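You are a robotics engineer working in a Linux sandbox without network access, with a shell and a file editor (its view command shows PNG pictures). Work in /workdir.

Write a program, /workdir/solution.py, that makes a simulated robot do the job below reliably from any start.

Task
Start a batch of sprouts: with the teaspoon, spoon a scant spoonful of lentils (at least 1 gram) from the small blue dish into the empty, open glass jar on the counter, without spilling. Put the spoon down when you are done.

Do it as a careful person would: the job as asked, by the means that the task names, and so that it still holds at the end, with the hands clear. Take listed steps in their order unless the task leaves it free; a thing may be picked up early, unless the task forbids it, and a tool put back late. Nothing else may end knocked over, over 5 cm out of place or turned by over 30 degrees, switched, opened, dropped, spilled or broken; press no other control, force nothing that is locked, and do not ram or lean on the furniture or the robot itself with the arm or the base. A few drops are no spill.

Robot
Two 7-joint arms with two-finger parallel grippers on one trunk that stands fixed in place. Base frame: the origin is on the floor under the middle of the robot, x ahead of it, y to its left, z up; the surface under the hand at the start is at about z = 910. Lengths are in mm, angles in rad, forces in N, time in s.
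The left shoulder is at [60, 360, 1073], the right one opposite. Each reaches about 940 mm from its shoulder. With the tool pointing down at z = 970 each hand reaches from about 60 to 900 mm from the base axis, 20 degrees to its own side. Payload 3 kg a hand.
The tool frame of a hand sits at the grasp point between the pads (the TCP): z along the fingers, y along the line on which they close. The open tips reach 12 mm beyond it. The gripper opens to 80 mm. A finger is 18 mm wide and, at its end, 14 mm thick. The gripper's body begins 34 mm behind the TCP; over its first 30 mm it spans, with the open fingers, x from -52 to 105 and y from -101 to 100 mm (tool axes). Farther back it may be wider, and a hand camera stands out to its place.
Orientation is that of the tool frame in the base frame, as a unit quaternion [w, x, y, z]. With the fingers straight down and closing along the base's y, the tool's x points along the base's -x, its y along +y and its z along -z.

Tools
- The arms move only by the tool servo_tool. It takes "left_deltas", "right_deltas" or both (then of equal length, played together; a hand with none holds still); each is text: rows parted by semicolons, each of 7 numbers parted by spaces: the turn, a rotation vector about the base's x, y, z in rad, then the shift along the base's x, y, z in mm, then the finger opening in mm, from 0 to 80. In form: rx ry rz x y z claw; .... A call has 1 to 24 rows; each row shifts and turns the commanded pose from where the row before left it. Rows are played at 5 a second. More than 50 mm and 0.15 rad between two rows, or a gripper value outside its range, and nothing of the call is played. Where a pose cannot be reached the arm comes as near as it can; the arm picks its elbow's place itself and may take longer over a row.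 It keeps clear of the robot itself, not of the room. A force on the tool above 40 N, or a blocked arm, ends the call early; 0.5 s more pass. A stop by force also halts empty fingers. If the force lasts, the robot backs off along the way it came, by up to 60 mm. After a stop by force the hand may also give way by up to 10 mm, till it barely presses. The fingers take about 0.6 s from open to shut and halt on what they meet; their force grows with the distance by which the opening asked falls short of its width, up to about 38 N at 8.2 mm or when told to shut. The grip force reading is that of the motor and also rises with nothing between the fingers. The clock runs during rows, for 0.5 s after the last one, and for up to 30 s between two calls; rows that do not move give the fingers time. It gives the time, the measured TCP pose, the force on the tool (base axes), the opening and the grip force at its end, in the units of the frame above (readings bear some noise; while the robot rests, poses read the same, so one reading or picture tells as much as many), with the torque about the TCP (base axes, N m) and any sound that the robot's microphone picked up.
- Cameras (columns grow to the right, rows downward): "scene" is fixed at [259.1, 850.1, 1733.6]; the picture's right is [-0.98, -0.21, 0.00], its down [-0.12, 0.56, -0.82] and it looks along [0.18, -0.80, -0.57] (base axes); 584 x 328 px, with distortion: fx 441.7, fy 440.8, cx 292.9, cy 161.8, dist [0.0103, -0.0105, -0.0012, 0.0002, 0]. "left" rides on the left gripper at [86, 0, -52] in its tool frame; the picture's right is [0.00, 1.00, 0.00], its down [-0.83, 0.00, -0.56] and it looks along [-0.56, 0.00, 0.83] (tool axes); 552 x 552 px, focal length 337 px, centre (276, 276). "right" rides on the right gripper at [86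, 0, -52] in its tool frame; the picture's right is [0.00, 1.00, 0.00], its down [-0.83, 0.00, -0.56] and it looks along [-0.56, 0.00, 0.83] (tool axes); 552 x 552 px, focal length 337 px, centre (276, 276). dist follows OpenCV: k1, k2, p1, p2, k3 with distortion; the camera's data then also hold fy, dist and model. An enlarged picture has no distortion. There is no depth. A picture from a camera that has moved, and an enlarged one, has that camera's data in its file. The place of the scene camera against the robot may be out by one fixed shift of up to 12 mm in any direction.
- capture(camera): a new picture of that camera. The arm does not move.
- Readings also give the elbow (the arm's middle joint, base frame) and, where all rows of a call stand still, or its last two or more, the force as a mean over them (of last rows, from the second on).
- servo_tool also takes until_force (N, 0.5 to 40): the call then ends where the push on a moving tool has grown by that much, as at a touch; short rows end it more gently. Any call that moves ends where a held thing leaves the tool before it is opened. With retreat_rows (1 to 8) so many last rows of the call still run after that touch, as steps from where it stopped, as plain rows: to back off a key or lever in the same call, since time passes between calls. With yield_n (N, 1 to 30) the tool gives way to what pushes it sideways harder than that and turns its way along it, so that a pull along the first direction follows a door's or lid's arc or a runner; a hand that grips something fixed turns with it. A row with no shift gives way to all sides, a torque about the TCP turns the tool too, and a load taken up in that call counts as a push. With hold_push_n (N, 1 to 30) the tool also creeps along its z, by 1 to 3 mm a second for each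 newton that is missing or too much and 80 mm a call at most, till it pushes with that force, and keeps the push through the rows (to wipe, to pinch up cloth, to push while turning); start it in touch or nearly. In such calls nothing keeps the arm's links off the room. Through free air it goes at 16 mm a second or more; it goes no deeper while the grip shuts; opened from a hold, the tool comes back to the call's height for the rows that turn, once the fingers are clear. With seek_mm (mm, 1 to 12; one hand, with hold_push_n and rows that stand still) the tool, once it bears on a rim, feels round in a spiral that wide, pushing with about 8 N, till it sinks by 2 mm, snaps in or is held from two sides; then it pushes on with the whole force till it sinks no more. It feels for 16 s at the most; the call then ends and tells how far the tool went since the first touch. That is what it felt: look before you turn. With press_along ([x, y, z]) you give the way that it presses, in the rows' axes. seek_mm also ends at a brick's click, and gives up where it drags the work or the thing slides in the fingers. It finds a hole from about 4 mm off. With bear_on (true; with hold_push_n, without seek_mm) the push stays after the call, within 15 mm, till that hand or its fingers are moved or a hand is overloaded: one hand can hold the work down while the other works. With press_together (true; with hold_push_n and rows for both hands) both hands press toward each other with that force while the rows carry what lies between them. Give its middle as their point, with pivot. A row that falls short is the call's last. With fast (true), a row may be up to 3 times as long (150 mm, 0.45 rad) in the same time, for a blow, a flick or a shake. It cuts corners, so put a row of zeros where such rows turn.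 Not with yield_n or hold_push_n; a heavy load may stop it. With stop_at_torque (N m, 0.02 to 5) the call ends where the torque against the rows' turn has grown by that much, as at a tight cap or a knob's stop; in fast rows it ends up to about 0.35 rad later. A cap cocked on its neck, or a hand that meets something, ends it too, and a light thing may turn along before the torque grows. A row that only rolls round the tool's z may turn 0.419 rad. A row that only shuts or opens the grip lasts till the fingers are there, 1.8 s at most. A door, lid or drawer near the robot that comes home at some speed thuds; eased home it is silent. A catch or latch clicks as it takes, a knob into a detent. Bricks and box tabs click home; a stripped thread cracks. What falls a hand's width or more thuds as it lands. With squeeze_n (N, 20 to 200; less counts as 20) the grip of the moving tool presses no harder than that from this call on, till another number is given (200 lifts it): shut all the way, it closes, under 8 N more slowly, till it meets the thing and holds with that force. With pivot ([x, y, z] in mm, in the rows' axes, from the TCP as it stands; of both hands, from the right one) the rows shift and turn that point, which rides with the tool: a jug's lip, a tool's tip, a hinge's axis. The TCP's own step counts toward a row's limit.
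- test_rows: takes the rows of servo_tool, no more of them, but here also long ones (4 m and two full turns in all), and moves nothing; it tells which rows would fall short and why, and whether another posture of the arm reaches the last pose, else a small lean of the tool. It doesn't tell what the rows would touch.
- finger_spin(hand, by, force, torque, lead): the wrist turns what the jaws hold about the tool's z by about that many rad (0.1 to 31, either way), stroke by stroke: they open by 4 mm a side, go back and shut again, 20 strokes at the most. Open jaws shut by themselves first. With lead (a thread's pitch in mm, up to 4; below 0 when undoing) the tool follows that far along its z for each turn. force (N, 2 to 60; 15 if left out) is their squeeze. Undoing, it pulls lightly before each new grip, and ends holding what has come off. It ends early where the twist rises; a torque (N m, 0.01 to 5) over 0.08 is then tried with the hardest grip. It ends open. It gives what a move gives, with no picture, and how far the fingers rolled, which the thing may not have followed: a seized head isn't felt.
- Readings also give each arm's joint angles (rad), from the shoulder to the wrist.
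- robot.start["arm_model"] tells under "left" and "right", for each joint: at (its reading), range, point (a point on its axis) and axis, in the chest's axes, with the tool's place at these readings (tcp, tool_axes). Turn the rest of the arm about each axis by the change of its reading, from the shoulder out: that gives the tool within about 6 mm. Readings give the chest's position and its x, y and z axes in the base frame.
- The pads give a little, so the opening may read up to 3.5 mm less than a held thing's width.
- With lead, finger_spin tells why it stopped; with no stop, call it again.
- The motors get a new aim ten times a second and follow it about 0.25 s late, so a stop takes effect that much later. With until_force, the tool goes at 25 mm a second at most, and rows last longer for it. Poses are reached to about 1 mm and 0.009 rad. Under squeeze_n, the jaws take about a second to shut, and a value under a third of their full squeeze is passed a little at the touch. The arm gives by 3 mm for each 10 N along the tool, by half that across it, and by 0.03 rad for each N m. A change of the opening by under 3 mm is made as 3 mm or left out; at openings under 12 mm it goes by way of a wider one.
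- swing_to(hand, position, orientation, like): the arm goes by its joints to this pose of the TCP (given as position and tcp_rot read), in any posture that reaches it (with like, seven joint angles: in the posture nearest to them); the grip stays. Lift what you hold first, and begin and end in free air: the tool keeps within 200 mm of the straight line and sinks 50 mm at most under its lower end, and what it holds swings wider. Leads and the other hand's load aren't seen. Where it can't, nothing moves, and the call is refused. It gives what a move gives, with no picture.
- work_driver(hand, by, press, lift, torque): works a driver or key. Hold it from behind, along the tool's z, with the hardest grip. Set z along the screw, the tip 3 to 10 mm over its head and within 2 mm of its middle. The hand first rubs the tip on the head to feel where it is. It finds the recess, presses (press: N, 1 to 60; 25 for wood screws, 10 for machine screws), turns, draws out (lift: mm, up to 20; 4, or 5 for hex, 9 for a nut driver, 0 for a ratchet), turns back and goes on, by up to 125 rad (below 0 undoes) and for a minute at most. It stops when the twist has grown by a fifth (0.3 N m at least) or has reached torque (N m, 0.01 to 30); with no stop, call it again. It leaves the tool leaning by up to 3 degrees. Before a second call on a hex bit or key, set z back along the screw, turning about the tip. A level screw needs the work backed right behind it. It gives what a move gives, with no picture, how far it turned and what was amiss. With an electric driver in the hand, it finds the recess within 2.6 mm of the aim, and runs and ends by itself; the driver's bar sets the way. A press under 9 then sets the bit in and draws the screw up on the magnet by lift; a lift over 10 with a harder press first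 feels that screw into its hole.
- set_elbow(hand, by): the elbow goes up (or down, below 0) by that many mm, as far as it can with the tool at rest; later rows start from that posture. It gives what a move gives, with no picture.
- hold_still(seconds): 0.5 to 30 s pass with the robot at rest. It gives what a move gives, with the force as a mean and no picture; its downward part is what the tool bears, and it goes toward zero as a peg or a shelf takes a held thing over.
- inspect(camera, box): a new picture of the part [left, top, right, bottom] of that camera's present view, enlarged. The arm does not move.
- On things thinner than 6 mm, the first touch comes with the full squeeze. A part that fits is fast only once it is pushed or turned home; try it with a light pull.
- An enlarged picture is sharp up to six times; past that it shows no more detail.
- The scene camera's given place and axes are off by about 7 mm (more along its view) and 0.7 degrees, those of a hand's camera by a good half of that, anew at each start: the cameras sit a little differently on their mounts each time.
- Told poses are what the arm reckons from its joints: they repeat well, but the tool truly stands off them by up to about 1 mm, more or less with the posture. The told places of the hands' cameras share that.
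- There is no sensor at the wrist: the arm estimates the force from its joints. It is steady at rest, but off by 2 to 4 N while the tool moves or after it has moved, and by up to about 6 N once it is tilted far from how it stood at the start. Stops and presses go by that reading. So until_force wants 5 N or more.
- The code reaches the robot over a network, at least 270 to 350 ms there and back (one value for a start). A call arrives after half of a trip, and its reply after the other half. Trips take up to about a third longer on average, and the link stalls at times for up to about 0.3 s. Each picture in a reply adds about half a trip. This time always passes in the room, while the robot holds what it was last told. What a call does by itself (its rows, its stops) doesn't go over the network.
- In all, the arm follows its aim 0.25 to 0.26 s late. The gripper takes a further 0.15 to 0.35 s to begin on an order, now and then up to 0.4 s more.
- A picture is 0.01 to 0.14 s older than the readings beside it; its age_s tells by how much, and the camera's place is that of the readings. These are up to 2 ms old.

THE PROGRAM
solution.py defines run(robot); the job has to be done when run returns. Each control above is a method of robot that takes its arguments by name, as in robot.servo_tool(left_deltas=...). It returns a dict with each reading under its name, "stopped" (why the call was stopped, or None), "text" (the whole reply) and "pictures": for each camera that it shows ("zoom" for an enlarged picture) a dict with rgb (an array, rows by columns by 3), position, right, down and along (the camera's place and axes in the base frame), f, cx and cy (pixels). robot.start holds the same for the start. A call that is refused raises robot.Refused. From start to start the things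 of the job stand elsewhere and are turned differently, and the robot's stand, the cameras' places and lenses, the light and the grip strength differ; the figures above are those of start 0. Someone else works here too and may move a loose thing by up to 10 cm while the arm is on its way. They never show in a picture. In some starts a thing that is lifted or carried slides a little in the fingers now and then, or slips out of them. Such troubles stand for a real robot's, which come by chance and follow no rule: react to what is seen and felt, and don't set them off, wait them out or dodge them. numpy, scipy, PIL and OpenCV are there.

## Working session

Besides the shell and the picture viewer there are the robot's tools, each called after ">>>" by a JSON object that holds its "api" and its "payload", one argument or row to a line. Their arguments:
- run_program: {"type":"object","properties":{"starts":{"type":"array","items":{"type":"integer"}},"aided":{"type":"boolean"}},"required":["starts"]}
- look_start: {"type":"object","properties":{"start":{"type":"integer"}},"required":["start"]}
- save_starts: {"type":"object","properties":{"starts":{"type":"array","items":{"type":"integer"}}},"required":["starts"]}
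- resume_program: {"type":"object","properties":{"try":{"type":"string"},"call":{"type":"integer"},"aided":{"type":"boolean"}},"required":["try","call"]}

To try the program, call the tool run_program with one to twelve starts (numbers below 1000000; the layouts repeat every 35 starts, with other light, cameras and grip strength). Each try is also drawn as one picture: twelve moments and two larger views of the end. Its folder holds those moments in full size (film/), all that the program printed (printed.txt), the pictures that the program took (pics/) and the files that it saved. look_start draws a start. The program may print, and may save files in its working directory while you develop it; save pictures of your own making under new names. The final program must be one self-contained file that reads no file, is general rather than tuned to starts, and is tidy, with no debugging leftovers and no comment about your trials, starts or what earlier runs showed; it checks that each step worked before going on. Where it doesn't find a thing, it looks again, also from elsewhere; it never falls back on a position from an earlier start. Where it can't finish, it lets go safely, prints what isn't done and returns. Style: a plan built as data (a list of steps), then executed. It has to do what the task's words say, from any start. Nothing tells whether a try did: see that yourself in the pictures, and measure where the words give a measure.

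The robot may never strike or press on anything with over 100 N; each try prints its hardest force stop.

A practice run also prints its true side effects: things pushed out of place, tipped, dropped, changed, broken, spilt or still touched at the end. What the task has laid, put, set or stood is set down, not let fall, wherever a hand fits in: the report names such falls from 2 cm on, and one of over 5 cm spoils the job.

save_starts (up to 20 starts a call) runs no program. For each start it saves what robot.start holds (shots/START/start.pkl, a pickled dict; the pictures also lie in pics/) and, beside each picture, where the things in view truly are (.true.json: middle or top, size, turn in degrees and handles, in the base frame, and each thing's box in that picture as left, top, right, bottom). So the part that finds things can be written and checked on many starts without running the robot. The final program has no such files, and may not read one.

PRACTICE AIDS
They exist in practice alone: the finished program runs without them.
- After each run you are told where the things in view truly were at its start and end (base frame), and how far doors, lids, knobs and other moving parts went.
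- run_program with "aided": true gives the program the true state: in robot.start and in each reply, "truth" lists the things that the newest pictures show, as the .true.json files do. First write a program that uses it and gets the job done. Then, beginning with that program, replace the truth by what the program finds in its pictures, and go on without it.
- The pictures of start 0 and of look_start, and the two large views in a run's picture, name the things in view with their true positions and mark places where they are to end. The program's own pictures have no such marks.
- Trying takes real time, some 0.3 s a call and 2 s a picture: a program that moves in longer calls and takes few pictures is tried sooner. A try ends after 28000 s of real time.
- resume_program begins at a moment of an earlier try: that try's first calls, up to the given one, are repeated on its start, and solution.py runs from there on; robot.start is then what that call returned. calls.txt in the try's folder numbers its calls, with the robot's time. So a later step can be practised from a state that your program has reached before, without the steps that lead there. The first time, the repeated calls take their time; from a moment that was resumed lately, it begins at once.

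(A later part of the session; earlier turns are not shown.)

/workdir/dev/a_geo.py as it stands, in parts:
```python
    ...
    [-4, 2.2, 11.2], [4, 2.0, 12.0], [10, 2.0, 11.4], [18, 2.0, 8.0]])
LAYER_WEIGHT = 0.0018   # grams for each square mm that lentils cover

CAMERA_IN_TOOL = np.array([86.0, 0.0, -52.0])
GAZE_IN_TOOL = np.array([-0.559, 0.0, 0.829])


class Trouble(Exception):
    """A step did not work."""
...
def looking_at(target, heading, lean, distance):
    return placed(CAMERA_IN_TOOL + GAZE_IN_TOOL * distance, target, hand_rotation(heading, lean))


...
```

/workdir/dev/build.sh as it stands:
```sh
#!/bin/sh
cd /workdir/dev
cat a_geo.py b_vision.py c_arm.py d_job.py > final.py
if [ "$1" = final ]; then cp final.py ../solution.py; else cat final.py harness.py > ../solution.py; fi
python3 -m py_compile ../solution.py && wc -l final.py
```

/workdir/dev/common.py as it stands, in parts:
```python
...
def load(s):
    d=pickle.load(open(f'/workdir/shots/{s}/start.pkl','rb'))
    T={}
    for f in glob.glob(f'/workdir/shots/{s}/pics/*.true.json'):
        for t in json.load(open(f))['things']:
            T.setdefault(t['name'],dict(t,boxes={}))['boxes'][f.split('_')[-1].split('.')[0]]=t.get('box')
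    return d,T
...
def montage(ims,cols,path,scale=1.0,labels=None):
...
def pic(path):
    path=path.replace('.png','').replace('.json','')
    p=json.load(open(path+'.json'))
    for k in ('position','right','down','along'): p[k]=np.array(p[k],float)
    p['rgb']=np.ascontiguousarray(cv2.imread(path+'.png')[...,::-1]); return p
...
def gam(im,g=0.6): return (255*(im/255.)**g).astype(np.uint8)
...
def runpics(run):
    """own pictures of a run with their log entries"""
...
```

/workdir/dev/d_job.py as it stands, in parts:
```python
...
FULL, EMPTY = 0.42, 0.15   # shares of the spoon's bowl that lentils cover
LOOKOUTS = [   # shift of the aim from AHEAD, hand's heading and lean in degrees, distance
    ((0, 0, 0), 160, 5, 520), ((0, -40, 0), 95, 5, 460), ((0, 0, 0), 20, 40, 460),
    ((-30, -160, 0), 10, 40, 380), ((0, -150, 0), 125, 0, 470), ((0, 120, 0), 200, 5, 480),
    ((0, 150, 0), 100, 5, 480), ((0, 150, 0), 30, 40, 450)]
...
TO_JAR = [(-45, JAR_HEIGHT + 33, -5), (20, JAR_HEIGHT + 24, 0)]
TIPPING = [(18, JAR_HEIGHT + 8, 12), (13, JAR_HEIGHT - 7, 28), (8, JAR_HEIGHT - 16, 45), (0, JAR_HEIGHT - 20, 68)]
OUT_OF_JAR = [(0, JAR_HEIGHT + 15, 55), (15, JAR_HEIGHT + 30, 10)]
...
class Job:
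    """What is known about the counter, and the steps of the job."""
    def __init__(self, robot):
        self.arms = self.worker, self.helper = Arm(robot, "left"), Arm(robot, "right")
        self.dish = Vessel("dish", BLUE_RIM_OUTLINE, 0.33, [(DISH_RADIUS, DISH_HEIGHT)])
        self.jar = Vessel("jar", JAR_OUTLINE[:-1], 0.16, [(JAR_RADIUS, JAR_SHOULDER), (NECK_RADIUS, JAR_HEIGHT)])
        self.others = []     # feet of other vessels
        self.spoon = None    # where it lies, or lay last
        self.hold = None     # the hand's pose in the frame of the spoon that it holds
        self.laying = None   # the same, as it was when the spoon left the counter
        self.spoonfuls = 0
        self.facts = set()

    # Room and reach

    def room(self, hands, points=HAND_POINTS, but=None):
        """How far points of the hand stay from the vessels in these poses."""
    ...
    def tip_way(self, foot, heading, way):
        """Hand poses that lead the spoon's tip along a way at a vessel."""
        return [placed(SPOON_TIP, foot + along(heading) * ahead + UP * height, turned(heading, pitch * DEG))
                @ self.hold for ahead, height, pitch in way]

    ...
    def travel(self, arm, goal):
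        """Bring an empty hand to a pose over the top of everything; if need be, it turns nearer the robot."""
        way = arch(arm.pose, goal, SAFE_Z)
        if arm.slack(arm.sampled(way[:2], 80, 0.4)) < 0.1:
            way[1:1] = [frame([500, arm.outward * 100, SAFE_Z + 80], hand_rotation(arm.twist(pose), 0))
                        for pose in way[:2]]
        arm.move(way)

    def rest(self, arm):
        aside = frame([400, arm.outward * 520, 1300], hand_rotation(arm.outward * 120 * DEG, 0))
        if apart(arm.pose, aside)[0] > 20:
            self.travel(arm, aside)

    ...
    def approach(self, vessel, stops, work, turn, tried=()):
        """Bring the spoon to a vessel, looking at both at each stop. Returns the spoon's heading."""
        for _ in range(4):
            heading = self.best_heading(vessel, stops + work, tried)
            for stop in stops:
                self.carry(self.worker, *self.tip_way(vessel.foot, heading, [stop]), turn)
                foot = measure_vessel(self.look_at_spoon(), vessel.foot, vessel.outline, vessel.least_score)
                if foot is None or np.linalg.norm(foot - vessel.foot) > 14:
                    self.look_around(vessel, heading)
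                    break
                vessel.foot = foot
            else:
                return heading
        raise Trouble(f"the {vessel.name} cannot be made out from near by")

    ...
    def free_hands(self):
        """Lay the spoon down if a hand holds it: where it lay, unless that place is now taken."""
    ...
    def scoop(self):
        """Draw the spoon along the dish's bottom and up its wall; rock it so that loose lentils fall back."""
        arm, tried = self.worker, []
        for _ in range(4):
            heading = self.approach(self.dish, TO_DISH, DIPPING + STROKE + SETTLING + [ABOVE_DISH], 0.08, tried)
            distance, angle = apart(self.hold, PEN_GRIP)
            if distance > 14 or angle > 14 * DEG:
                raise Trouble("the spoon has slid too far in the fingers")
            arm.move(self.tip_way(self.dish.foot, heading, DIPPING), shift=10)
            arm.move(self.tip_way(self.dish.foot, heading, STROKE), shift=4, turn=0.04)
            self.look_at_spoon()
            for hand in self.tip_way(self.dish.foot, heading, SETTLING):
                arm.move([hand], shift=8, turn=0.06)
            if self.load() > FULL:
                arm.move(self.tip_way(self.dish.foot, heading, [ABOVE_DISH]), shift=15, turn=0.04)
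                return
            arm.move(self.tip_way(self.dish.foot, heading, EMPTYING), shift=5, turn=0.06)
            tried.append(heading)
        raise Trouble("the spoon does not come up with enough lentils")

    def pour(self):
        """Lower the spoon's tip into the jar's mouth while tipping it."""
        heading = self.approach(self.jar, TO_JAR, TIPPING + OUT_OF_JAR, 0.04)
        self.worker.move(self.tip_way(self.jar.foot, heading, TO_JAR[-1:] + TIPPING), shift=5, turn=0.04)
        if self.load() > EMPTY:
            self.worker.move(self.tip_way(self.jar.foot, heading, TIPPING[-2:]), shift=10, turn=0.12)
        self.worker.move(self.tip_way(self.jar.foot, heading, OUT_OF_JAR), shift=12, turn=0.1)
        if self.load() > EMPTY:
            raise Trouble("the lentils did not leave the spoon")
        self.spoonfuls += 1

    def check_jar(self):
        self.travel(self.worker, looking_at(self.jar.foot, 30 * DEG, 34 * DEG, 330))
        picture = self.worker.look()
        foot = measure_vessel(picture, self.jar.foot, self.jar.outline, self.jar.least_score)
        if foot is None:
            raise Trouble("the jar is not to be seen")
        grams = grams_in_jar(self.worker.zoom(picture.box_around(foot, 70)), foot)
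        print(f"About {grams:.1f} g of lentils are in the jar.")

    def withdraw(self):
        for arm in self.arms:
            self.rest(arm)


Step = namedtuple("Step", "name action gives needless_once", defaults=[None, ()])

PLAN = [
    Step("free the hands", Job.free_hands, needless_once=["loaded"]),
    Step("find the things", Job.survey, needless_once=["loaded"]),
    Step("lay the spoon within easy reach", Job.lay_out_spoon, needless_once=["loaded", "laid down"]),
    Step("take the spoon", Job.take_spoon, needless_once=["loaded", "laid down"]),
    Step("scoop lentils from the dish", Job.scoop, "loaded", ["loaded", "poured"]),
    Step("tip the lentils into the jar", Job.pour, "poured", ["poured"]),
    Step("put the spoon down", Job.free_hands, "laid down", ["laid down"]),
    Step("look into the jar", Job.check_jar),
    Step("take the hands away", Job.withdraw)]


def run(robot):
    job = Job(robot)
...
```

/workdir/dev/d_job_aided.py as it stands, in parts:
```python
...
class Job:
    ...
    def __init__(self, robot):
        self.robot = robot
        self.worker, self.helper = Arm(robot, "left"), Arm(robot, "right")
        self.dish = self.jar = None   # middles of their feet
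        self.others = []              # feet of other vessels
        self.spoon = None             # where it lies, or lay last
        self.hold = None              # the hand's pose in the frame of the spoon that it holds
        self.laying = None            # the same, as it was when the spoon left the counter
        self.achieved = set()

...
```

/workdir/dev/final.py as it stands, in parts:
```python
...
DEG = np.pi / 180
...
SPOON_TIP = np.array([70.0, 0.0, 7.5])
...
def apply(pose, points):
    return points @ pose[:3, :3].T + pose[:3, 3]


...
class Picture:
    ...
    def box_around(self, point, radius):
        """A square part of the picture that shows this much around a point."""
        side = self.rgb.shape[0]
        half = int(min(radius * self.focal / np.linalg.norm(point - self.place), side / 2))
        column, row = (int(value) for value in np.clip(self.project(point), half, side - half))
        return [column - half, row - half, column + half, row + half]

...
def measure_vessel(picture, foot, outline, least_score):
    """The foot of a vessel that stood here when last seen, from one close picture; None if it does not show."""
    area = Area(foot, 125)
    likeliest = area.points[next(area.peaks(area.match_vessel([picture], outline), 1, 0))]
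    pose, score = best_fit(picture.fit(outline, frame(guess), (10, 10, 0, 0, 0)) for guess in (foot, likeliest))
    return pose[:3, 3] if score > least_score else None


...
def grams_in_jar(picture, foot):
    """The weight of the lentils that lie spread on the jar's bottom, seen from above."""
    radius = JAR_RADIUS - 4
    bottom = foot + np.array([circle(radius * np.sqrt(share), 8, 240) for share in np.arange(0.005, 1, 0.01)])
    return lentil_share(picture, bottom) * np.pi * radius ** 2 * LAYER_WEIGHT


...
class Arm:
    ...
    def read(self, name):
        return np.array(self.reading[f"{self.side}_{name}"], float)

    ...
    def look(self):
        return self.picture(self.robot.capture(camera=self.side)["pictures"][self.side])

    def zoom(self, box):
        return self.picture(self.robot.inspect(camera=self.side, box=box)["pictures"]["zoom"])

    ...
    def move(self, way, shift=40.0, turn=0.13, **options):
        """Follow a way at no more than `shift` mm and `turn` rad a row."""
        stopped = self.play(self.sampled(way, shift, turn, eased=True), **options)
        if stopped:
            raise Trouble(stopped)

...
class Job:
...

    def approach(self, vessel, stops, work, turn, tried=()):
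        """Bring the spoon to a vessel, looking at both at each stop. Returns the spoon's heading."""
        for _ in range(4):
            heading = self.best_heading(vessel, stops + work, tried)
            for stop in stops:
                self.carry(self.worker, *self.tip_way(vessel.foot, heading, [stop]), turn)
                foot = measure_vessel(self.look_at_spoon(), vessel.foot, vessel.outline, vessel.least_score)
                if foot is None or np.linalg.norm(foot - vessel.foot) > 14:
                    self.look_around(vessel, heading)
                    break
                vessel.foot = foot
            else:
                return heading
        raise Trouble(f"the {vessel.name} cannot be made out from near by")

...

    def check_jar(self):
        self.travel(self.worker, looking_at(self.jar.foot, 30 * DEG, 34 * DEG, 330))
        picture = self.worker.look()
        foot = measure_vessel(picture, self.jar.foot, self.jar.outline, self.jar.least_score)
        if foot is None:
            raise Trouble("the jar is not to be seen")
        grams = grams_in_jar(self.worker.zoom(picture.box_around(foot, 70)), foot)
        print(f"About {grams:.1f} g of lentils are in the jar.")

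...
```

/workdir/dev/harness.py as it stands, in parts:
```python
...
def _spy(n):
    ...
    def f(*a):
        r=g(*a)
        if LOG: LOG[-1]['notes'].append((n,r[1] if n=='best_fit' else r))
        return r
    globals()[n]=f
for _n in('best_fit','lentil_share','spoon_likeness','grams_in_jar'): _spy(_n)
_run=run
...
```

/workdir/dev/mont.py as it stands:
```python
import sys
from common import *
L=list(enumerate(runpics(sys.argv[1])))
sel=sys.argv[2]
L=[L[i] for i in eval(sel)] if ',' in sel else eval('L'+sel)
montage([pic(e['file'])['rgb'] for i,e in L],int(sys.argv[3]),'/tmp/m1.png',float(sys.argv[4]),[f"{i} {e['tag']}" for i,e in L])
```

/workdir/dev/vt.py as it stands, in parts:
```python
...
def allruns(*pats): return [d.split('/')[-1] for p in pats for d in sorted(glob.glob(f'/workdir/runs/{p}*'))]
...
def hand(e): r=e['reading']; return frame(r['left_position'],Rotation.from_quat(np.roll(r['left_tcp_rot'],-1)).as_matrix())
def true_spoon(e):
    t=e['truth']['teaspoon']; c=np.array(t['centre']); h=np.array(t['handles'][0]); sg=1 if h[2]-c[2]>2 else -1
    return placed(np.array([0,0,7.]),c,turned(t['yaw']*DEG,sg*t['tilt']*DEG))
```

>>> {"api": "run_program", "payload": {
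  "starts": [12,2,4,16],
  "aided": true
}}

```text
start 12: the program ran to its end; ended at 291 s after 92 calls; force stops 0; side effects: none; picture: runs/018_start12/film.png
truly, at the start (base frame, mm): teaspoon middle [657.0, -158.0, 917.0], turned -100.0 degrees; lentil dish middle [684.0, -11.0, 933.0], turned 66.0 degrees; mason jar middle [716.0, 123.0, 996.0], turned 164.0 degrees; radish seed dish middle [830.0, -240.0, 933.0], turned -90.0 degrees
truly, at the end (base frame, mm): teaspoon middle [628.0, -118.0, 917.0], turned 20.0 degrees; lentil dish middle [684.0, -11.0, 933.0], turned 66.0 degrees; mason jar middle [716.0, 123.0, 996.0], turned 164.0 degrees
truly, parts that move: kitchen scale tare button slides from 0 (shut) to 2 (open) mm: -0 at the start, -0 to -0 on the way, -0 at the end
take the spoon: the spoon is no longer where it was
About 2.2 g of lentils are in the jar.

start 2: the program ran to its end; ended at 204 s after 65 calls; force stops 0; side effects: none; picture: runs/018_start2/film.png
truly, at the start (base frame, mm): teaspoon middle [649.0, -191.0, 917.0], turned -49.0 degrees; lentil dish middle [600.0, -31.0, 933.0], turned -10.0 degrees; mason jar middle [578.0, 108.0, 996.0], turned -112.0 degrees; kitchen scale tare button middle [668.0, -471.0, 929.0], slid to -0.0 (shut 0.0, open 2.0); radish seed dish middle [780.0, -240.0, 933.0], turned -90.0 degrees
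truly, at the end (base frame, mm): teaspoon middle [651.0, -195.0, 917.0], turned 20.0 degrees; lentil dish middle [600.0, -31.0, 933.0], turned -10.0 degrees; mason jar middle [578.0, 108.0, 996.0], turned -112.0 degrees
truly, parts that move: kitchen scale tare button slides from 0 (shut) to 2 (open) mm: -0 at the start, -0 to -0 on the way, -0 at the end; dial turns from 0 (shut) to 355 (open) degrees: 0 at the start, 0 to 0 on the way, 0 at the end
About 2.3 g of lentils are in the jar.

start 4: the program ran to its end; ended at 161 s after 49 calls; force stops 0; side effects: none; picture: runs/018_start4/film.png
truly, at the start (base frame, mm): teaspoon middle [580.0, -90.0, 917.0], turned 0.0 degrees; lentil dish middle [632.0, -5.0, 933.0], turned 16.0 degrees; mason jar middle [585.0, 157.0, 996.0], turned -5.0 degrees; kitchen scale tare button middle [668.0, -371.0, 929.0], slid to -0.0 (shut 0.0, open 2.0); kitchen scale middle [750.0, -310.0, 919.0], turned -86.0 degrees; radish seed dish middle [780.0, -140.0, 933.0], turned -90.0 degrees; dial middle [925.0, -400.0, 958.0], turned to 0.0 degrees (shut 0.0, open 355.0); kitchen timer middle [925.0, -400.0, 927.0], turned -105.0 degrees; rag middle [768.0, 432.0, 915.0], its own corners [[625.0, 509.0, 911.0], [724.0, 295.0, 911.0], [875.0, 339.0, 924.0], [686.0, 481.0, 914.0]], 61% lying open; radish seed pouch middle [870.0, 314.0, 973.0]
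truly, at the end (base frame, mm): teaspoon middle [577.0, -90.0, 917.0], turned 0.0 degrees; lentil dish middle [632.0, -5.0, 933.0], turned 16.0 degrees; mason jar middle [585.0, 157.0, 996.0], turned -5.0 degrees
truly, parts that move: kitchen scale tare button slides from 0 (shut) to 2 (open) mm: -0 at the start, -0 to -0 on the way, -0 at the end; dial turns from 0 (shut) to 355 (open) degrees: 0 at the start, 0 to 0 on the way, 0 at the end
About 1.8 g of lentils are in the jar.

start 16: the program ran to its end; ended at 286 s after 82 calls; force stops 0; side effects: none; picture: runs/018_start16/film.png
truly, at the start (base frame, mm): teaspoon middle [649.0, -160.0, 917.0], turned -134.0 degrees; lentil dish middle [630.0, -20.0, 933.0], turned 92.0 degrees; mason jar middle [603.0, 169.0, 996.0], turned -103.0 degrees; radish seed dish middle [780.0, -190.0, 933.0], turned -90.0 degrees
truly, at the end (base frame, mm): teaspoon middle [629.0, -218.0, 917.0], turned -3.0 degrees; lentil dish middle [630.0, -20.0, 933.0], turned 92.0 degrees; mason jar middle [603.0, 169.0, 996.0], turned -103.0 degrees
truly, parts that move: kitchen scale tare button slides from 0 (shut) to 2 (open) mm: -0 at the start, -0 to -0 on the way, -0 at the end; dial turns from 0 (shut) to 355 (open) degrees: 0 at the start, 0 to 0 on the way, 0 at the end
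lay the spoon within easy reach: the spoon is no longer where it was
lay the spoon within easy reach: the spoon slipped out of the fingers
About 2.1 g of lentils are in the jar.
```

```bash
cd /workdir/dev; export OMP_NUM_THREADS=1; cat > an.py <<'EOF'
from vt import *
for run in allruns(*sys.argv[1:]):
    L=pickle.load(open(f'/workdir/runs/{run}/log.pkl','rb')); o=[]; held=[];like=[]
    for e,n in zip(L,L[1:]+L[-1:]):
        t=e['tags']; N=e['notes']; bf=[v for k,v in N if k=='best_fit']; st=n['state']; tr=e['truth']
        if e['call'] not in('capture','inspect'): continue
        if 'look_at_spoon' in t:
            held.append(bf[0]); h=st['hold']; s=''
            if 'approach' in t and len(bf)>1:
                v='dish' if 'scoop' in t else 'jar'; s=f'{v[0]}{bf[1]:.2f}'.replace('0.','.')+f"({h[0,3]:.0f}/{np.arcsin(h[2,0])/DEG:.0f})"
                if tr and v=='dish':
                    S=hand(e)@np.linalg.inv(h); T=true_spoon(e)
                    if tr['teaspoon']['tilt']>25: s+=' tipz%.1f'%(apply(S,SPOON_TIP)-apply(T,SPOON_TIP))[2]
            if 'look_around' in t: s='LA'
            for k,v in N:
                if k=='lentil_share': s+=f'L{v:.2f}'.replace('0.','.')
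            if s: o.append(s)
        elif e['call']=='inspect' and 'survey' in t or 'grasp' in t or 'lay' in t: like+=[('z' if e['call']=='inspect' else '')+f'{v*100:.0f}' for k,v in N if k=='spoon_likeness']
        elif 'check_jar' in t: o+=[f'c{v:.2f}' for k,v in N if k!='lentil_share']
    print(run[9:],'like',','.join(like),'held%.2f'%min(held+[1]),*o)
EOF
python3 an.py 018; cat > ends.py <<'EOF'
import sys
from common import *
ims=[];lab=[]
for d in [d for a in sys.argv[1:] for d in sorted(glob.glob(f'/workdir/runs/{a}*'))]:
    n=d.split('/')[-1]; L=runpics(n)
    sc=[e for e in L if e['tag'].startswith('pour/approach')][-1:]
    w=[e for e in L if e['tag'].startswith('check_jar')][-1:]
    row=[cv2.resize(pic(e['file'])['rgb'][80:300,206:346],None,fx=1.2,fy=1.2) for e in sc]+[cv2.resize(pic(e['file'])['rgb'][60:492,60:492],(264,264),interpolation=cv2.INTER_AREA) for e in w]
    if row: ims.append(gam(np.hstack(row),0.8)); lab.append(n)
montage(ims,4,'/tmp/m1.png',1,lab)
EOF
python3 ends.py 018
```

```text
12 like z49,45,45,41,46,-1,z37,31,28,40,47,40,46 held0.58 d.49(-30/38) d.53(-30/40) tipz-0.8 L.61 j.27(-30/39) j.26(-29/36) L.00 L.00 c0.32 c2.22
16 like z39,39,-5,z35,43,38,z50,42,47,42 held0.58 d.53(-30/37) d.61(-30/37) tipz-1.6 L.62 j.29(-29/41) j.23(-29/41) L.00 L.00 c0.29 c2.10
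2 like z40,31,36,33,46,40,46 held0.57 d.52(-30/38) d.49(-30/40) tipz-0.3 L.61 j.20(-30/37) j.22(-29/37) L.00 L.00 c0.31 c2.32
4 like z42,34,34,32 held0.54 d.50(-30/38) d.39(-29/38) tipz-0.1 L.46 j.20(-25/38) j.21(-25/37) L.00 L.00 c0.25 c1.75
```

View /tmp/m1.png

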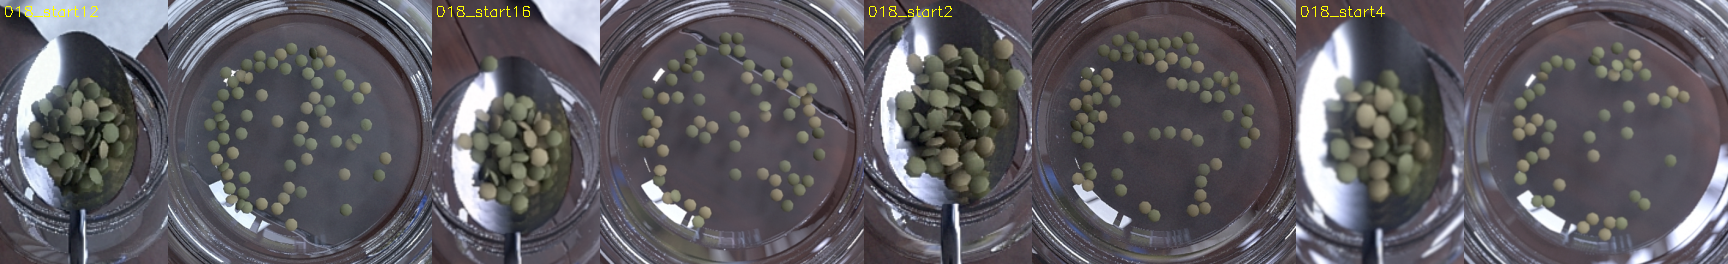

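```bash
cd /workdir/dev; python3 - <<'EOF'
s=open('a_geo.py').read()
s=s.replace("LAYER_WEIGHT = 0.0018","LAYER_WEIGHT = 0.0015")
open('a_geo.py','w').write(s)
s=open('d_job.py').read()
a=s.index('    def pour(self)')
s=s[:a]+'''    def pour(self):
        """Lower the spoon's tip into the jar's mouth while tipping it."""
        arm = self.worker
        heading = self.approach(self.jar, TO_JAR, TIPPING + OUT_OF_JAR, 0.04)
        arm.move(self.tip_way(self.jar.foot, heading, TO_JAR[-1:] + TIPPING), shift=5, turn=0.04)
        if self.load() > EMPTY:
            arm.move(self.tip_way(self.jar.foot, heading, TIPPING[::-1]), shift=5, turn=0.06)
            raise Trouble("the lentils did not leave the spoon")
        self.spoonfuls += 1
        self.facts = {"poured"}
        arm.move(self.tip_way(self.jar.foot, heading, OUT_OF_JAR), shift=12, turn=0.1)

    def put_down(self):
        self.free_hands()
        self.facts.add("laid down")

    def check_jar(self):
        self.travel(self.worker, looking_at(self.jar.foot, 30 * DEG, 34 * DEG, 330))
        picture = self.worker.look()
        foot = measure_vessel(picture, self.jar.foot, self.jar.outline, self.jar.least_score)
        if foot is None or np.linalg.norm(foot - self.jar.foot) > MOVED:
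            raise Trouble("the jar is no longer where it was")
        grams = grams_in_jar(self.worker.zoom(picture.box_around(foot, 70)), foot)
        print(f"About {grams:.1f} g of lentils are in the jar.")
        if grams < LEAST_GRAMS:
            if self.spoonfuls < 2:
                self.facts.clear()
            raise Trouble("that is too little")

    def withdraw(self):
        for arm in self.arms:
            self.rest(arm)


Step = namedtuple("Step", "name action needless_once", defaults=[()])

PLAN = [
    Step("free the hands", Job.free_hands, ["loaded"]),
    Step("find the things", Job.survey, ["loaded"]),
    Step("lay the spoon within easy reach", Job.lay_out_spoon, ["loaded", "laid down"]),
    Step("take the spoon", Job.take_spoon, ["loaded", "laid down"]),
    Step("scoop lentils from the dish", Job.scoop, ["loaded", "poured"]),
    Step("tip the lentils into the jar", Job.pour, ["poured"]),
    Step("put the spoon down", Job.put_down, ["laid down"]),
    Step("see that enough is in the jar", Job.check_jar),
    Step("take the hands away", Job.withdraw)]

LETTING_GO = [
    Step("let go of the spoon", Job.free_hands),
    Step("take the hands away", Job.withdraw)]


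def work_through(plan, job, attempts):
    """Do the steps in order, and after a setback begin again with those still needed. True if all got done."""
    for _ in range(attempts):
        pending = list(plan)
        try:
            while pending:
                if job.needs(pending[0]):
                    pending[0].action(job)
                pending.pop(0)
            return True
        except (Trouble, job.robot.Refused) as trouble:
            print(f"Setback at '{pending[0].name}': {trouble}")
            if not job.worker.holding:
                job.facts.discard("loaded")
    print("Not done:", "; ".join(step.name for step in pending if job.needs(step)))
    return False


def run(robot):
    job = Job(robot)
    if not work_through(PLAN, job, attempts=12):
        work_through(LETTING_GO, job, attempts=3)
'''
s=s.replace('''shift=15, turn=0.04)
                return
''','''shift=15, turn=0.04)
                return
''').replace('''            if self.load() > FULL:
''','''            if self.load() > FULL:
                self.facts.add("loaded")
''')
s=s.replace("> 14:\n                    self.look_around","> MOVED:\n                    self.look_around")
s=s.replace('''that lentils cover

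LOOKOUTS''','''that lentils cover
LEAST_GRAMS = 1.1
MOVED = 14.0               # a vessel seen farther than this from its place is sought afresh

LOOKOUTS''')
s=s.replace('''        self.arms = self''','''        self.robot = robot
        self.arms = self''')
s=s.replace('''        self.facts = set()
''','''        self.facts = set()

    def needs(self, step):
        return self.facts.isdisjoint(step.needless_once)
''')
open('d_job.py','w').write(s)
EOF
./build.sh
```

```text
960 final.py
```

>>> {"api": "run_program", "payload": {
  "starts": [5,7,9,11,13,17,18,20,21,23,24,26],
  "aided": true
}}

```text
start 5: the program ran to its end; ended at 200 s after 63 calls; force stops 0; side effects: none; picture: runs/019_start5/film.png
truly, at the start (base frame, mm): teaspoon middle [580.0, -140.0, 917.0], turned 0.0 degrees; lentil dish middle [584.0, -36.0, 933.0], turned -141.0 degrees; mason jar middle [565.0, 139.0, 996.0], turned 49.0 degrees; radish seed dish middle [780.0, -190.0, 933.0], turned -90.0 degrees; kitchen scale tare button middle [668.0, -421.0, 929.0], slid to -0.0 (shut 0.0, open 2.0); kitchen scale middle [750.0, -360.0, 919.0], turned -86.0 degrees; rag middle [768.0, 382.0, 915.0], its own corners [[625.0, 459.0, 911.0], [724.0, 245.0, 911.0], [875.0, 289.0, 924.0], [686.0, 431.0, 914.0]], 61% lying open
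truly, at the end (base frame, mm): teaspoon middle [572.0, -145.0, 917.0], turned 19.0 degrees; lentil dish middle [584.0, -36.0, 933.0], turned -141.0 degrees; mason jar middle [565.0, 139.0, 996.0], turned 49.0 degrees
truly, parts that move: kitchen scale tare button slides from 0 (shut) to 2 (open) mm: -0 at the start, -0 to -0 on the way, -0 at the end
About 1.6 g of lentils are in the jar.

start 7: the program ran to its end; ended at 156 s after 48 calls; force stops 0; side effects: none; picture: runs/019_start7/film.png
truly, at the start (base frame, mm): teaspoon middle [629.0, -118.0, 917.0], turned 23.0 degrees; lentil dish middle [620.0, 0.0, 933.0], turned -90.0 degrees; mason jar middle [568.0, 131.0, 996.0], turned 166.0 degrees
truly, at the end (base frame, mm): teaspoon middle [628.0, -118.0, 917.0], turned 23.0 degrees; lentil dish middle [620.0, 0.0, 933.0], turned -90.0 degrees; mason jar middle [568.0, 131.0, 996.0], turned 166.0 degrees
truly, parts that move: kitchen scale tare button slides from 0 (shut) to 2 (open) mm: -0 at the start, -0 to -0 on the way, -0 at the end
About 1.6 g of lentils are in the jar.

start 9: the program ran to its end; ended at 189 s after 61 calls; force stops 0; side effects: none; picture: runs/019_start9/film.png
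truly, at the start (base frame, mm): teaspoon middle [630.0, -90.0, 917.0], turned 0.0 degrees; lentil dish middle [619.0, 32.0, 933.0], turned -74.0 degrees; mason jar middle [637.0, 194.0, 996.0], turned 44.0 degrees; rag middle [818.0, 432.0, 915.0], its own corners [[675.0, 509.0, 911.0], [774.0, 295.0, 911.0], [925.0, 339.0, 924.0], [736.0, 481.0, 914.0]], 61% lying open; radish seed pouch middle [920.0, 314.0, 973.0]; kitchen scale tare button middle [718.0, -371.0, 929.0], slid to -0.0 (shut 0.0, open 2.0)
truly, at the end (base frame, mm): teaspoon middle [613.0, -90.0, 917.0], turned 20.0 degrees; lentil dish middle [619.0, 32.0, 933.0], turned -74.0 degrees; mason jar middle [637.0, 194.0, 996.0], turned 44.0 degrees
truly, parts that move: kitchen scale tare button slides from 0 (shut) to 2 (open) mm: -0 at the start, -0 to -0 on the way, -0 at the end
About 1.9 g of lentils are in the jar.

start 11: the program ran to its end; ended at 261 s after 78 calls; force stops 0; side effects: none; picture: runs/019_start11/film.png
truly, at the start (base frame, mm): teaspoon middle [530.0, -190.0, 917.0], turned 0.0 degrees; lentil dish middle [576.0, -109.0, 933.0], turned 175.0 degrees; mason jar middle [528.0, 120.0, 996.0], turned 15.0 degrees; kitchen scale tare button middle [618.0, -471.0, 929.0], slid to -0.0 (shut 0.0, open 2.0); kitchen scale middle [700.0, -410.0, 919.0], turned -86.0 degrees; radish seed dish middle [730.0, -240.0, 933.0], turned -90.0 degrees
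truly, at the end (base frame, mm): teaspoon middle [441.0, -190.0, 917.0], turned 0.0 degrees; lentil dish middle [576.0, -109.0, 933.0], turned 175.0 degrees; mason jar middle [528.0, 120.0, 996.0], turned 15.0 degrees; kitchen scale tare button middle [618.0, -471.0, 929.0], slid to -0.0 (shut 0.0, open 2.0)
truly, parts that move: kitchen scale tare button slides from 0 (shut) to 2 (open) mm: -0 at the start, -0 to -0 on the way, -0 at the end
Setback at 'take the spoon': the spoon slipped out of the fingers
Setback at 'take the spoon': the spoon is no longer where it was
About 2.0 g of lentils are in the jar.

start 13: the program ran to its end; ended at 231 s after 70 calls; force stops 0; side effects: none; picture: runs/019_start13/film.png
truly, at the start (base frame, mm): teaspoon middle [600.0, -200.0, 917.0], turned -129.0 degrees; lentil dish middle [562.0, -58.0, 933.0], turned 146.0 degrees; mason jar middle [586.0, 94.0, 996.0], turned -31.0 degrees; radish seed dish middle [730.0, -240.0, 933.0], turned -90.0 degrees; kitchen scale middle [700.0, -410.0, 919.0], turned -86.0 degrees; kitchen scale tare button middle [618.0, -471.0, 929.0], slid to -0.0 (shut 0.0, open 2.0)
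truly, at the end (base frame, mm): teaspoon middle [599.0, -203.0, 917.0], turned 20.0 degrees; lentil dish middle [562.0, -58.0, 933.0], turned 146.0 degrees; mason jar middle [586.0, 94.0, 996.0], turned -31.0 degrees; kitchen scale tare button middle [618.0, -471.0, 929.0], slid to -0.0 (shut 0.0, open 2.0)
truly, parts that move: kitchen scale tare button slides from 0 (shut) to 2 (open) mm: -0 at the start, -0 to -0 on the way, -0 at the end; dial turns from 0 (shut) to 355 (open) degrees: 0 at the start, 0 to 0 on the way, 0 at the end
About 2.0 g of lentils are in the jar.

start 17: the program ran to its end; ended at 209 s after 63 calls; force stops 0; side effects: none; picture: runs/019_start17/film.png
truly, at the start (base frame, mm): teaspoon middle [621.0, -186.0, 917.0], turned -77.0 degrees; lentil dish middle [631.0, -27.0, 933.0], turned -83.0 degrees; mason jar middle [652.0, 120.0, 996.0], turned -89.0 degrees; radish seed pouch middle [870.0, 214.0, 973.0]; kitchen scale tare button middle [668.0, -471.0, 929.0], slid to -0.0 (shut 0.0, open 2.0); rag middle [768.0, 332.0, 915.0], its own corners [[625.0, 409.0, 911.0], [724.0, 195.0, 911.0], [875.0, 239.0, 924.0], [686.0, 381.0, 914.0]], 61% lying open; mesh lid middle [800.0, 0.0, 919.0], turned -90.0 degrees; radish seed dish middle [780.0, -240.0, 933.0], turned -90.0 degrees; kitchen scale middle [750.0, -410.0, 919.0], turned -86.0 degrees
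truly, at the end (base frame, mm): teaspoon middle [622.0, -185.0, 917.0], turned 20.0 degrees; lentil dish middle [631.0, -27.0, 933.0], turned -83.0 degrees; mason jar middle [652.0, 120.0, 996.0], turned -89.0 degrees
truly, parts that move: kitchen scale tare button slides from 0 (shut) to 2 (open) mm: -0 at the start, -0 to -0 on the way, -0 at the end; dial turns from 0 (shut) to 355 (open) degrees: 0 at the start, 0 to 0 on the way, 0 at the end
About 1.9 g of lentils are in the jar.

start 18: the program ran to its end; ended at 162 s after 48 calls; force stops 0; side effects: none; picture: runs/019_start18/film.png
truly, at the start (base frame, mm): teaspoon middle [580.0, -190.0, 917.0], turned 0.0 degrees; lentil dish middle [607.0, -73.0, 933.0], turned -152.0 degrees; mason jar middle [594.0, 93.0, 996.0], turned -157.0 degrees; kitchen scale tare button middle [668.0, -471.0, 929.0], slid to -0.0 (shut 0.0, open 2.0); kitchen scale middle [750.0, -410.0, 919.0], turned -86.0 degrees; radish seed dish middle [780.0, -240.0, 933.0], turned -90.0 degrees; rag middle [768.0, 332.0, 915.0], its own corners [[625.0, 409.0, 911.0], [724.0, 195.0, 911.0], [875.0, 239.0, 924.0], [686.0, 381.0, 914.0]], 61% lying open; radish seed pouch middle [870.0, 214.0, 973.0]
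truly, at the end (base frame, mm): teaspoon middle [575.0, -189.0, 917.0], turned 0.0 degrees; lentil dish middle [607.0, -73.0, 933.0], turned -152.0 degrees; mason jar middle [594.0, 93.0, 996.0], turned -157.0 degrees
truly, parts that move: kitchen scale tare button slides from 0 (shut) to 2 (open) mm: -0 at the start, -0 to -0 on the way, -0 at the end
About 1.6 g of lentils are in the jar.

start 20: the program ran to its end; ended at 288 s after 83 calls; force stops 0; side effects: none; picture: runs/019_start20/film.png
truly, at the start (base frame, mm): teaspoon middle [621.0, -174.0, 917.0], turned 171.0 degrees; lentil dish middle [610.0, -16.0, 933.0], turned -173.0 degrees; mason jar middle [579.0, 170.0, 996.0], turned -98.0 degrees; kitchen scale tare button middle [668.0, -421.0, 929.0], slid to -0.0 (shut 0.0, open 2.0); kitchen scale middle [750.0, -360.0, 919.0], turned -86.0 degrees; radish seed dish middle [780.0, -190.0, 933.0], turned -90.0 degrees
truly, at the end (base frame, mm): teaspoon middle [583.0, -243.0, 917.0], turned 20.0 degrees; lentil dish middle [610.0, -16.0, 933.0], turned -173.0 degrees; mason jar middle [579.0, 170.0, 996.0], turned -98.0 degrees
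truly, parts that move: kitchen scale tare button slides from 0 (shut) to 2 (open) mm: -0 at the start, -0 to -0 on the way, -0 at the end; dial turns from 0 (shut) to 355 (open) degrees: 0 at the start, 0 to 0 on the way, 0 at the end
Setback at 'lay the spoon within easy reach': the spoon is no longer where it was
About 1.6 g of lentils are in the jar.

start 21: the program ran to its end; ended at 190 s after 61 calls; force stops 0; side effects: none; picture: runs/019_start21/film.png
truly, at the start (base frame, mm): teaspoon middle [628.0, -103.0, 917.0], turned -3.0 degrees; lentil dish middle [637.0, -6.0, 933.0], turned 90.0 degrees; mason jar middle [674.0, 186.0, 996.0], turned 77.0 degrees; mesh lid middle [800.0, 100.0, 919.0], turned -90.0 degrees; radish seed pouch middle [870.0, 314.0, 973.0]
truly, at the end (base frame, mm): teaspoon middle [628.0, -121.0, 917.0], turned 19.0 degrees; lentil dish middle [637.0, -6.0, 933.0], turned 90.0 degrees; mason jar middle [674.0, 186.0, 996.0], turned 77.0 degrees
truly, parts that move: kitchen scale tare button slides from 0 (shut) to 2 (open) mm: -0 at the start, -0 to -0 on the way, -0 at the end; dial turns from 0 (shut) to 355 (open) degrees: 0 at the start, 0 to 0 on the way, 0 at the end
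About 1.5 g of lentils are in the jar.

start 23: the program ran to its end; ended at 638 s after 160 calls; force stops 0; side effects: none; picture: runs/019_start23/film.png
truly, at the start (base frame, mm): teaspoon middle [610.0, -161.0, 917.0], turned 70.0 degrees; lentil dish middle [625.0, 37.0, 933.0], turned 80.0 degrees; mason jar middle [606.0, 167.0, 996.0], turned 119.0 degrees; rag middle [768.0, 382.0, 915.0], its own corners [[625.0, 459.0, 911.0], [724.0, 245.0, 911.0], [875.0, 289.0, 924.0], [686.0, 431.0, 914.0]], 61% lying open; radish seed dish middle [780.0, -190.0, 933.0], turned -90.0 degrees; kitchen scale tare button middle [668.0, -421.0, 929.0], slid to -0.0 (shut 0.0, open 2.0); radish seed pouch middle [870.0, 264.0, 973.0]; kitchen scale middle [750.0, -360.0, 919.0], turned -86.0 degrees
truly, at the end (base frame, mm): teaspoon middle [597.0, -255.0, 917.0], turned 72.0 degrees; lentil dish middle [625.0, 37.0, 933.0], turned 80.0 degrees; mason jar middle [606.0, 167.0, 996.0], turned 119.0 degrees
truly, parts that move: kitchen scale tare button slides from 0 (shut) to 2 (open) mm: -0 at the start, -0 to -0 on the way, -0 at the end; dial turns from 0 (shut) to 355 (open) degrees: 0 at the start, 0 to 0 on the way, 0 at the end
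Setback at 'lay the spoon within easy reach': the spoon is no longer where it was
Setback at 'lay the spoon within easy reach': the spoon is no longer where it was
Setback at 'lay the spoon within easy reach': the spoon is no longer where it was
Setback at 'lay the spoon within easy reach': the spoon is no longer where it was
Setback at 'lay the spoon within easy reach': the spoon is no longer where it was
Setback at 'lay the spoon within easy reach': the spoon is no longer where it was
Setback at 'lay the spoon within easy reach': the spoon is no longer where it was
Setback at 'lay the spoon within easy reach': the spoon is no longer where it was
Setback at 'lay the spoon within easy reach': the spoon is no longer where it was
Setback at 'lay the spoon within easy reach': the spoon is no longer where it was
Setback at 'lay the spoon within easy reach': the spoon is no longer where it was
Setback at 'lay the spoon within easy reach': the spoon slipped out of the fingers
Not done: lay the spoon within easy reach; take the spoon; scoop lentils from the dish; tip the lentils into the jar; put the spoon down; see that enough is in the jar; take the hands away

start 24: the program ran to its end; ended at 249 s after 75 calls; force stops 0; side effects: none; picture: runs/019_start24/film.png
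truly, at the start (base frame, mm): teaspoon middle [633.0, -135.0, 917.0], turned 50.0 degrees; lentil dish middle [728.0, 16.0, 933.0], turned -130.0 degrees; mason jar middle [644.0, 155.0, 996.0], turned 94.0 degrees; kitchen scale tare button middle [718.0, -371.0, 929.0], slid to -0.0 (shut 0.0, open 2.0); kitchen scale middle [800.0, -310.0, 919.0], turned -86.0 degrees; radish seed dish middle [830.0, -140.0, 933.0], turned -90.0 degrees
truly, at the end (base frame, mm): teaspoon middle [662.0, -148.0, 917.0], turned 20.0 degrees; lentil dish middle [728.0, 16.0, 933.0], turned -130.0 degrees; mason jar middle [644.0, 155.0, 996.0], turned 94.0 degrees
truly, parts that move: kitchen scale tare button slides from 0 (shut) to 2 (open) mm: -0 at the start, -0 to -0 on the way, -0 at the end; dial turns from 0 (shut) to 355 (open) degrees: 0 at the start, 0 to 0 on the way, 0 at the end
Setback at 'take the spoon': the spoon is no longer where it was
About 2.2 g of lentils are in the jar.

start 26: the program ran to its end; ended at 353 s after 115 calls; force stops 0; side effects: none; picture: runs/019_start26/film.png
truly, at the start (base frame, mm): teaspoon middle [614.0, -70.0, 917.0], turned -13.0 degrees; lentil dish middle [664.0, 50.0, 933.0], turned -161.0 degrees; mason jar middle [572.0, 193.0, 996.0], turned 41.0 degrees; kitchen scale tare button middle [668.0, -371.0, 929.0], slid to -0.0 (shut 0.0, open 2.0); kitchen scale middle [750.0, -310.0, 919.0], turned -86.0 degrees; radish seed dish middle [780.0, -140.0, 933.0], turned -90.0 degrees
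truly, at the end (base frame, mm): teaspoon middle [569.0, -85.0, 917.0], turned 17.0 degrees; lentil dish middle [664.0, 50.0, 933.0], turned -161.0 degrees; mason jar middle [572.0, 193.0, 996.0], turned 41.0 degrees
truly, parts that move: kitchen scale tare button slides from 0 (shut) to 2 (open) mm: -0 at the start, -0 to -0 on the way, -0 at the end
Setback at 'take the spoon': the spoon slipped out of the fingers
Setback at 'take the spoon': the spoon slipped out of the fingers
Setback at 'take the spoon': the spoon slipped out of the fingers
About 1.5 g of lentils are in the jar.
```

```bash
cd /workdir/dev; export OMP_NUM_THREADS=1; python3 an.py 019 | cut -c1-260; python3 mont.py 019_start23 '[3,4,5,9,10,15]' 6 0.5
```

```text
11 like z36,39,37,z36,40,-3,z42,41,41,37 held0.47 d.49(-30/40) d.55(-30/39) tipz-0.0 L.63 j.30(-26/50) j.18(-26/49) L.00 c0.22 c2.04
13 like z18,z21,z7,z43,39,40,47,46,40,46 held0.58 d.51(-30/36) d.50(-30/38) tipz0.6 L.63 j.24(-30/37) j.23(-30/38) L.00 c0.28 c2.02
17 like z41,35,39,38,45,40,45 held0.53 d.50(-30/38) d.57(-30/39) tipz0.1 L.67 j.26(-30/39) j.21(-30/40) L.00 c0.30 c1.86
18 like z50,40,42,39 held0.57 d.54(-30/37) d.60(-28/41) tipz-1.7 L.62 j.30(-28/38) j.26(-28/38) L.00 c0.33 c1.65
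20 like z45,48,-1,z12,z-2,z-23,z41,46,37,40,45,35,47 held0.58 d.52(-31/39) d.44(-30/38) tipz-0.3 L.58 j.19(-30/39) j.23(-30/38) L.00 c0.31 c1.61
21 like z49,42,41,35,43,37,42 held0.58 d.49(-31/38) d.54(-31/39) tipz-1.2 L.47 j.27(-30/37) j.24(-31/37) L.00 c0.29 c1.48
23 like z37,39,-0,z35,43,23,z37,43,22,z37,44,24,z36,43,23,z37,42,24,z38,41,23,z36,43,24,z37,41,23,z37,43,24,z38,43,23,z37,42,26 held1.00
24 like z38,39,1,z38,43,34,35,40,36,38 held0.47 d.44(-30/37) d.48(-30/38) tipz-0.0 L.67 j.24(-30/37) j.22(-30/38) L.00 c0.25 c2.17
26 like z45,43,39,36,43,39,z44,43,37,z44,44,37,z46,45,38,42 held0.59 d.52(-28/40) d.53(-28/41) tipz-1.5 L.55 j.24(-27/39) j.24(-26/46) L.00 c0.24 c1.54
5 like z48,42,44,38,44,39,44 held0.57 d.52(-28/40) d.56(-27/39) tipz-1.7 L.64 j.29(-25/45) j.23(-25/45) L.00 c0.27 c1.64
7 like z47,45,41,44 held0.63 d.52(-30/40) d.43(-30/38) tipz-0.4 L.49 j.24(-29/36) j.26(-29/37) L.00 c0.34 c1.57
9 like z51,49,53,38,46,41,44 held0.54 d.54(-30/37) d.61(-30/36) tipz-0.6 L.55 j.30(-30/36) j.26(-30/37) L.00 c0.26 c1.93
```

View /tmp/m1.png

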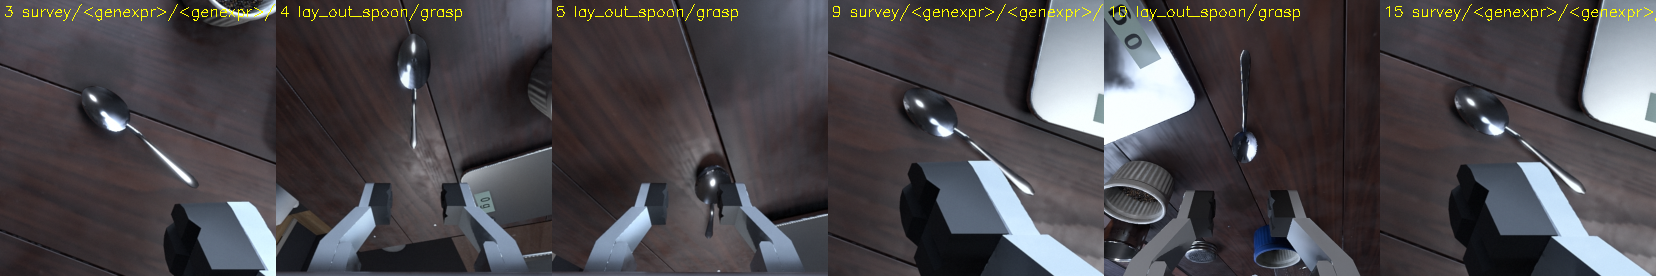

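```bash
cd /workdir/dev; export OMP_NUM_THREADS=1; cat > mm.py <<'EOF'
import sys
from common import *
ims=[];lab=[]
for a in sys.argv[3:]:
    r,ii=a.split(':'); L=runpics(r.replace('_','_start'))
    for i in eval('['+ii+']'): ims.append(gam(pic(L[i]['file'])['rgb'],.8)); lab.append(f"{r} {i} {L[i]['tag'][:14]}")
montage(ims,int(sys.argv[1]),'/tmp/m1.png',float(sys.argv[2]),lab)
EOF
python3 mm.py 6 0.5 019_23:11 019_13:2,3,4,5,7 019_20:6,7,8,9,10,11
```

```text
(no output)
```

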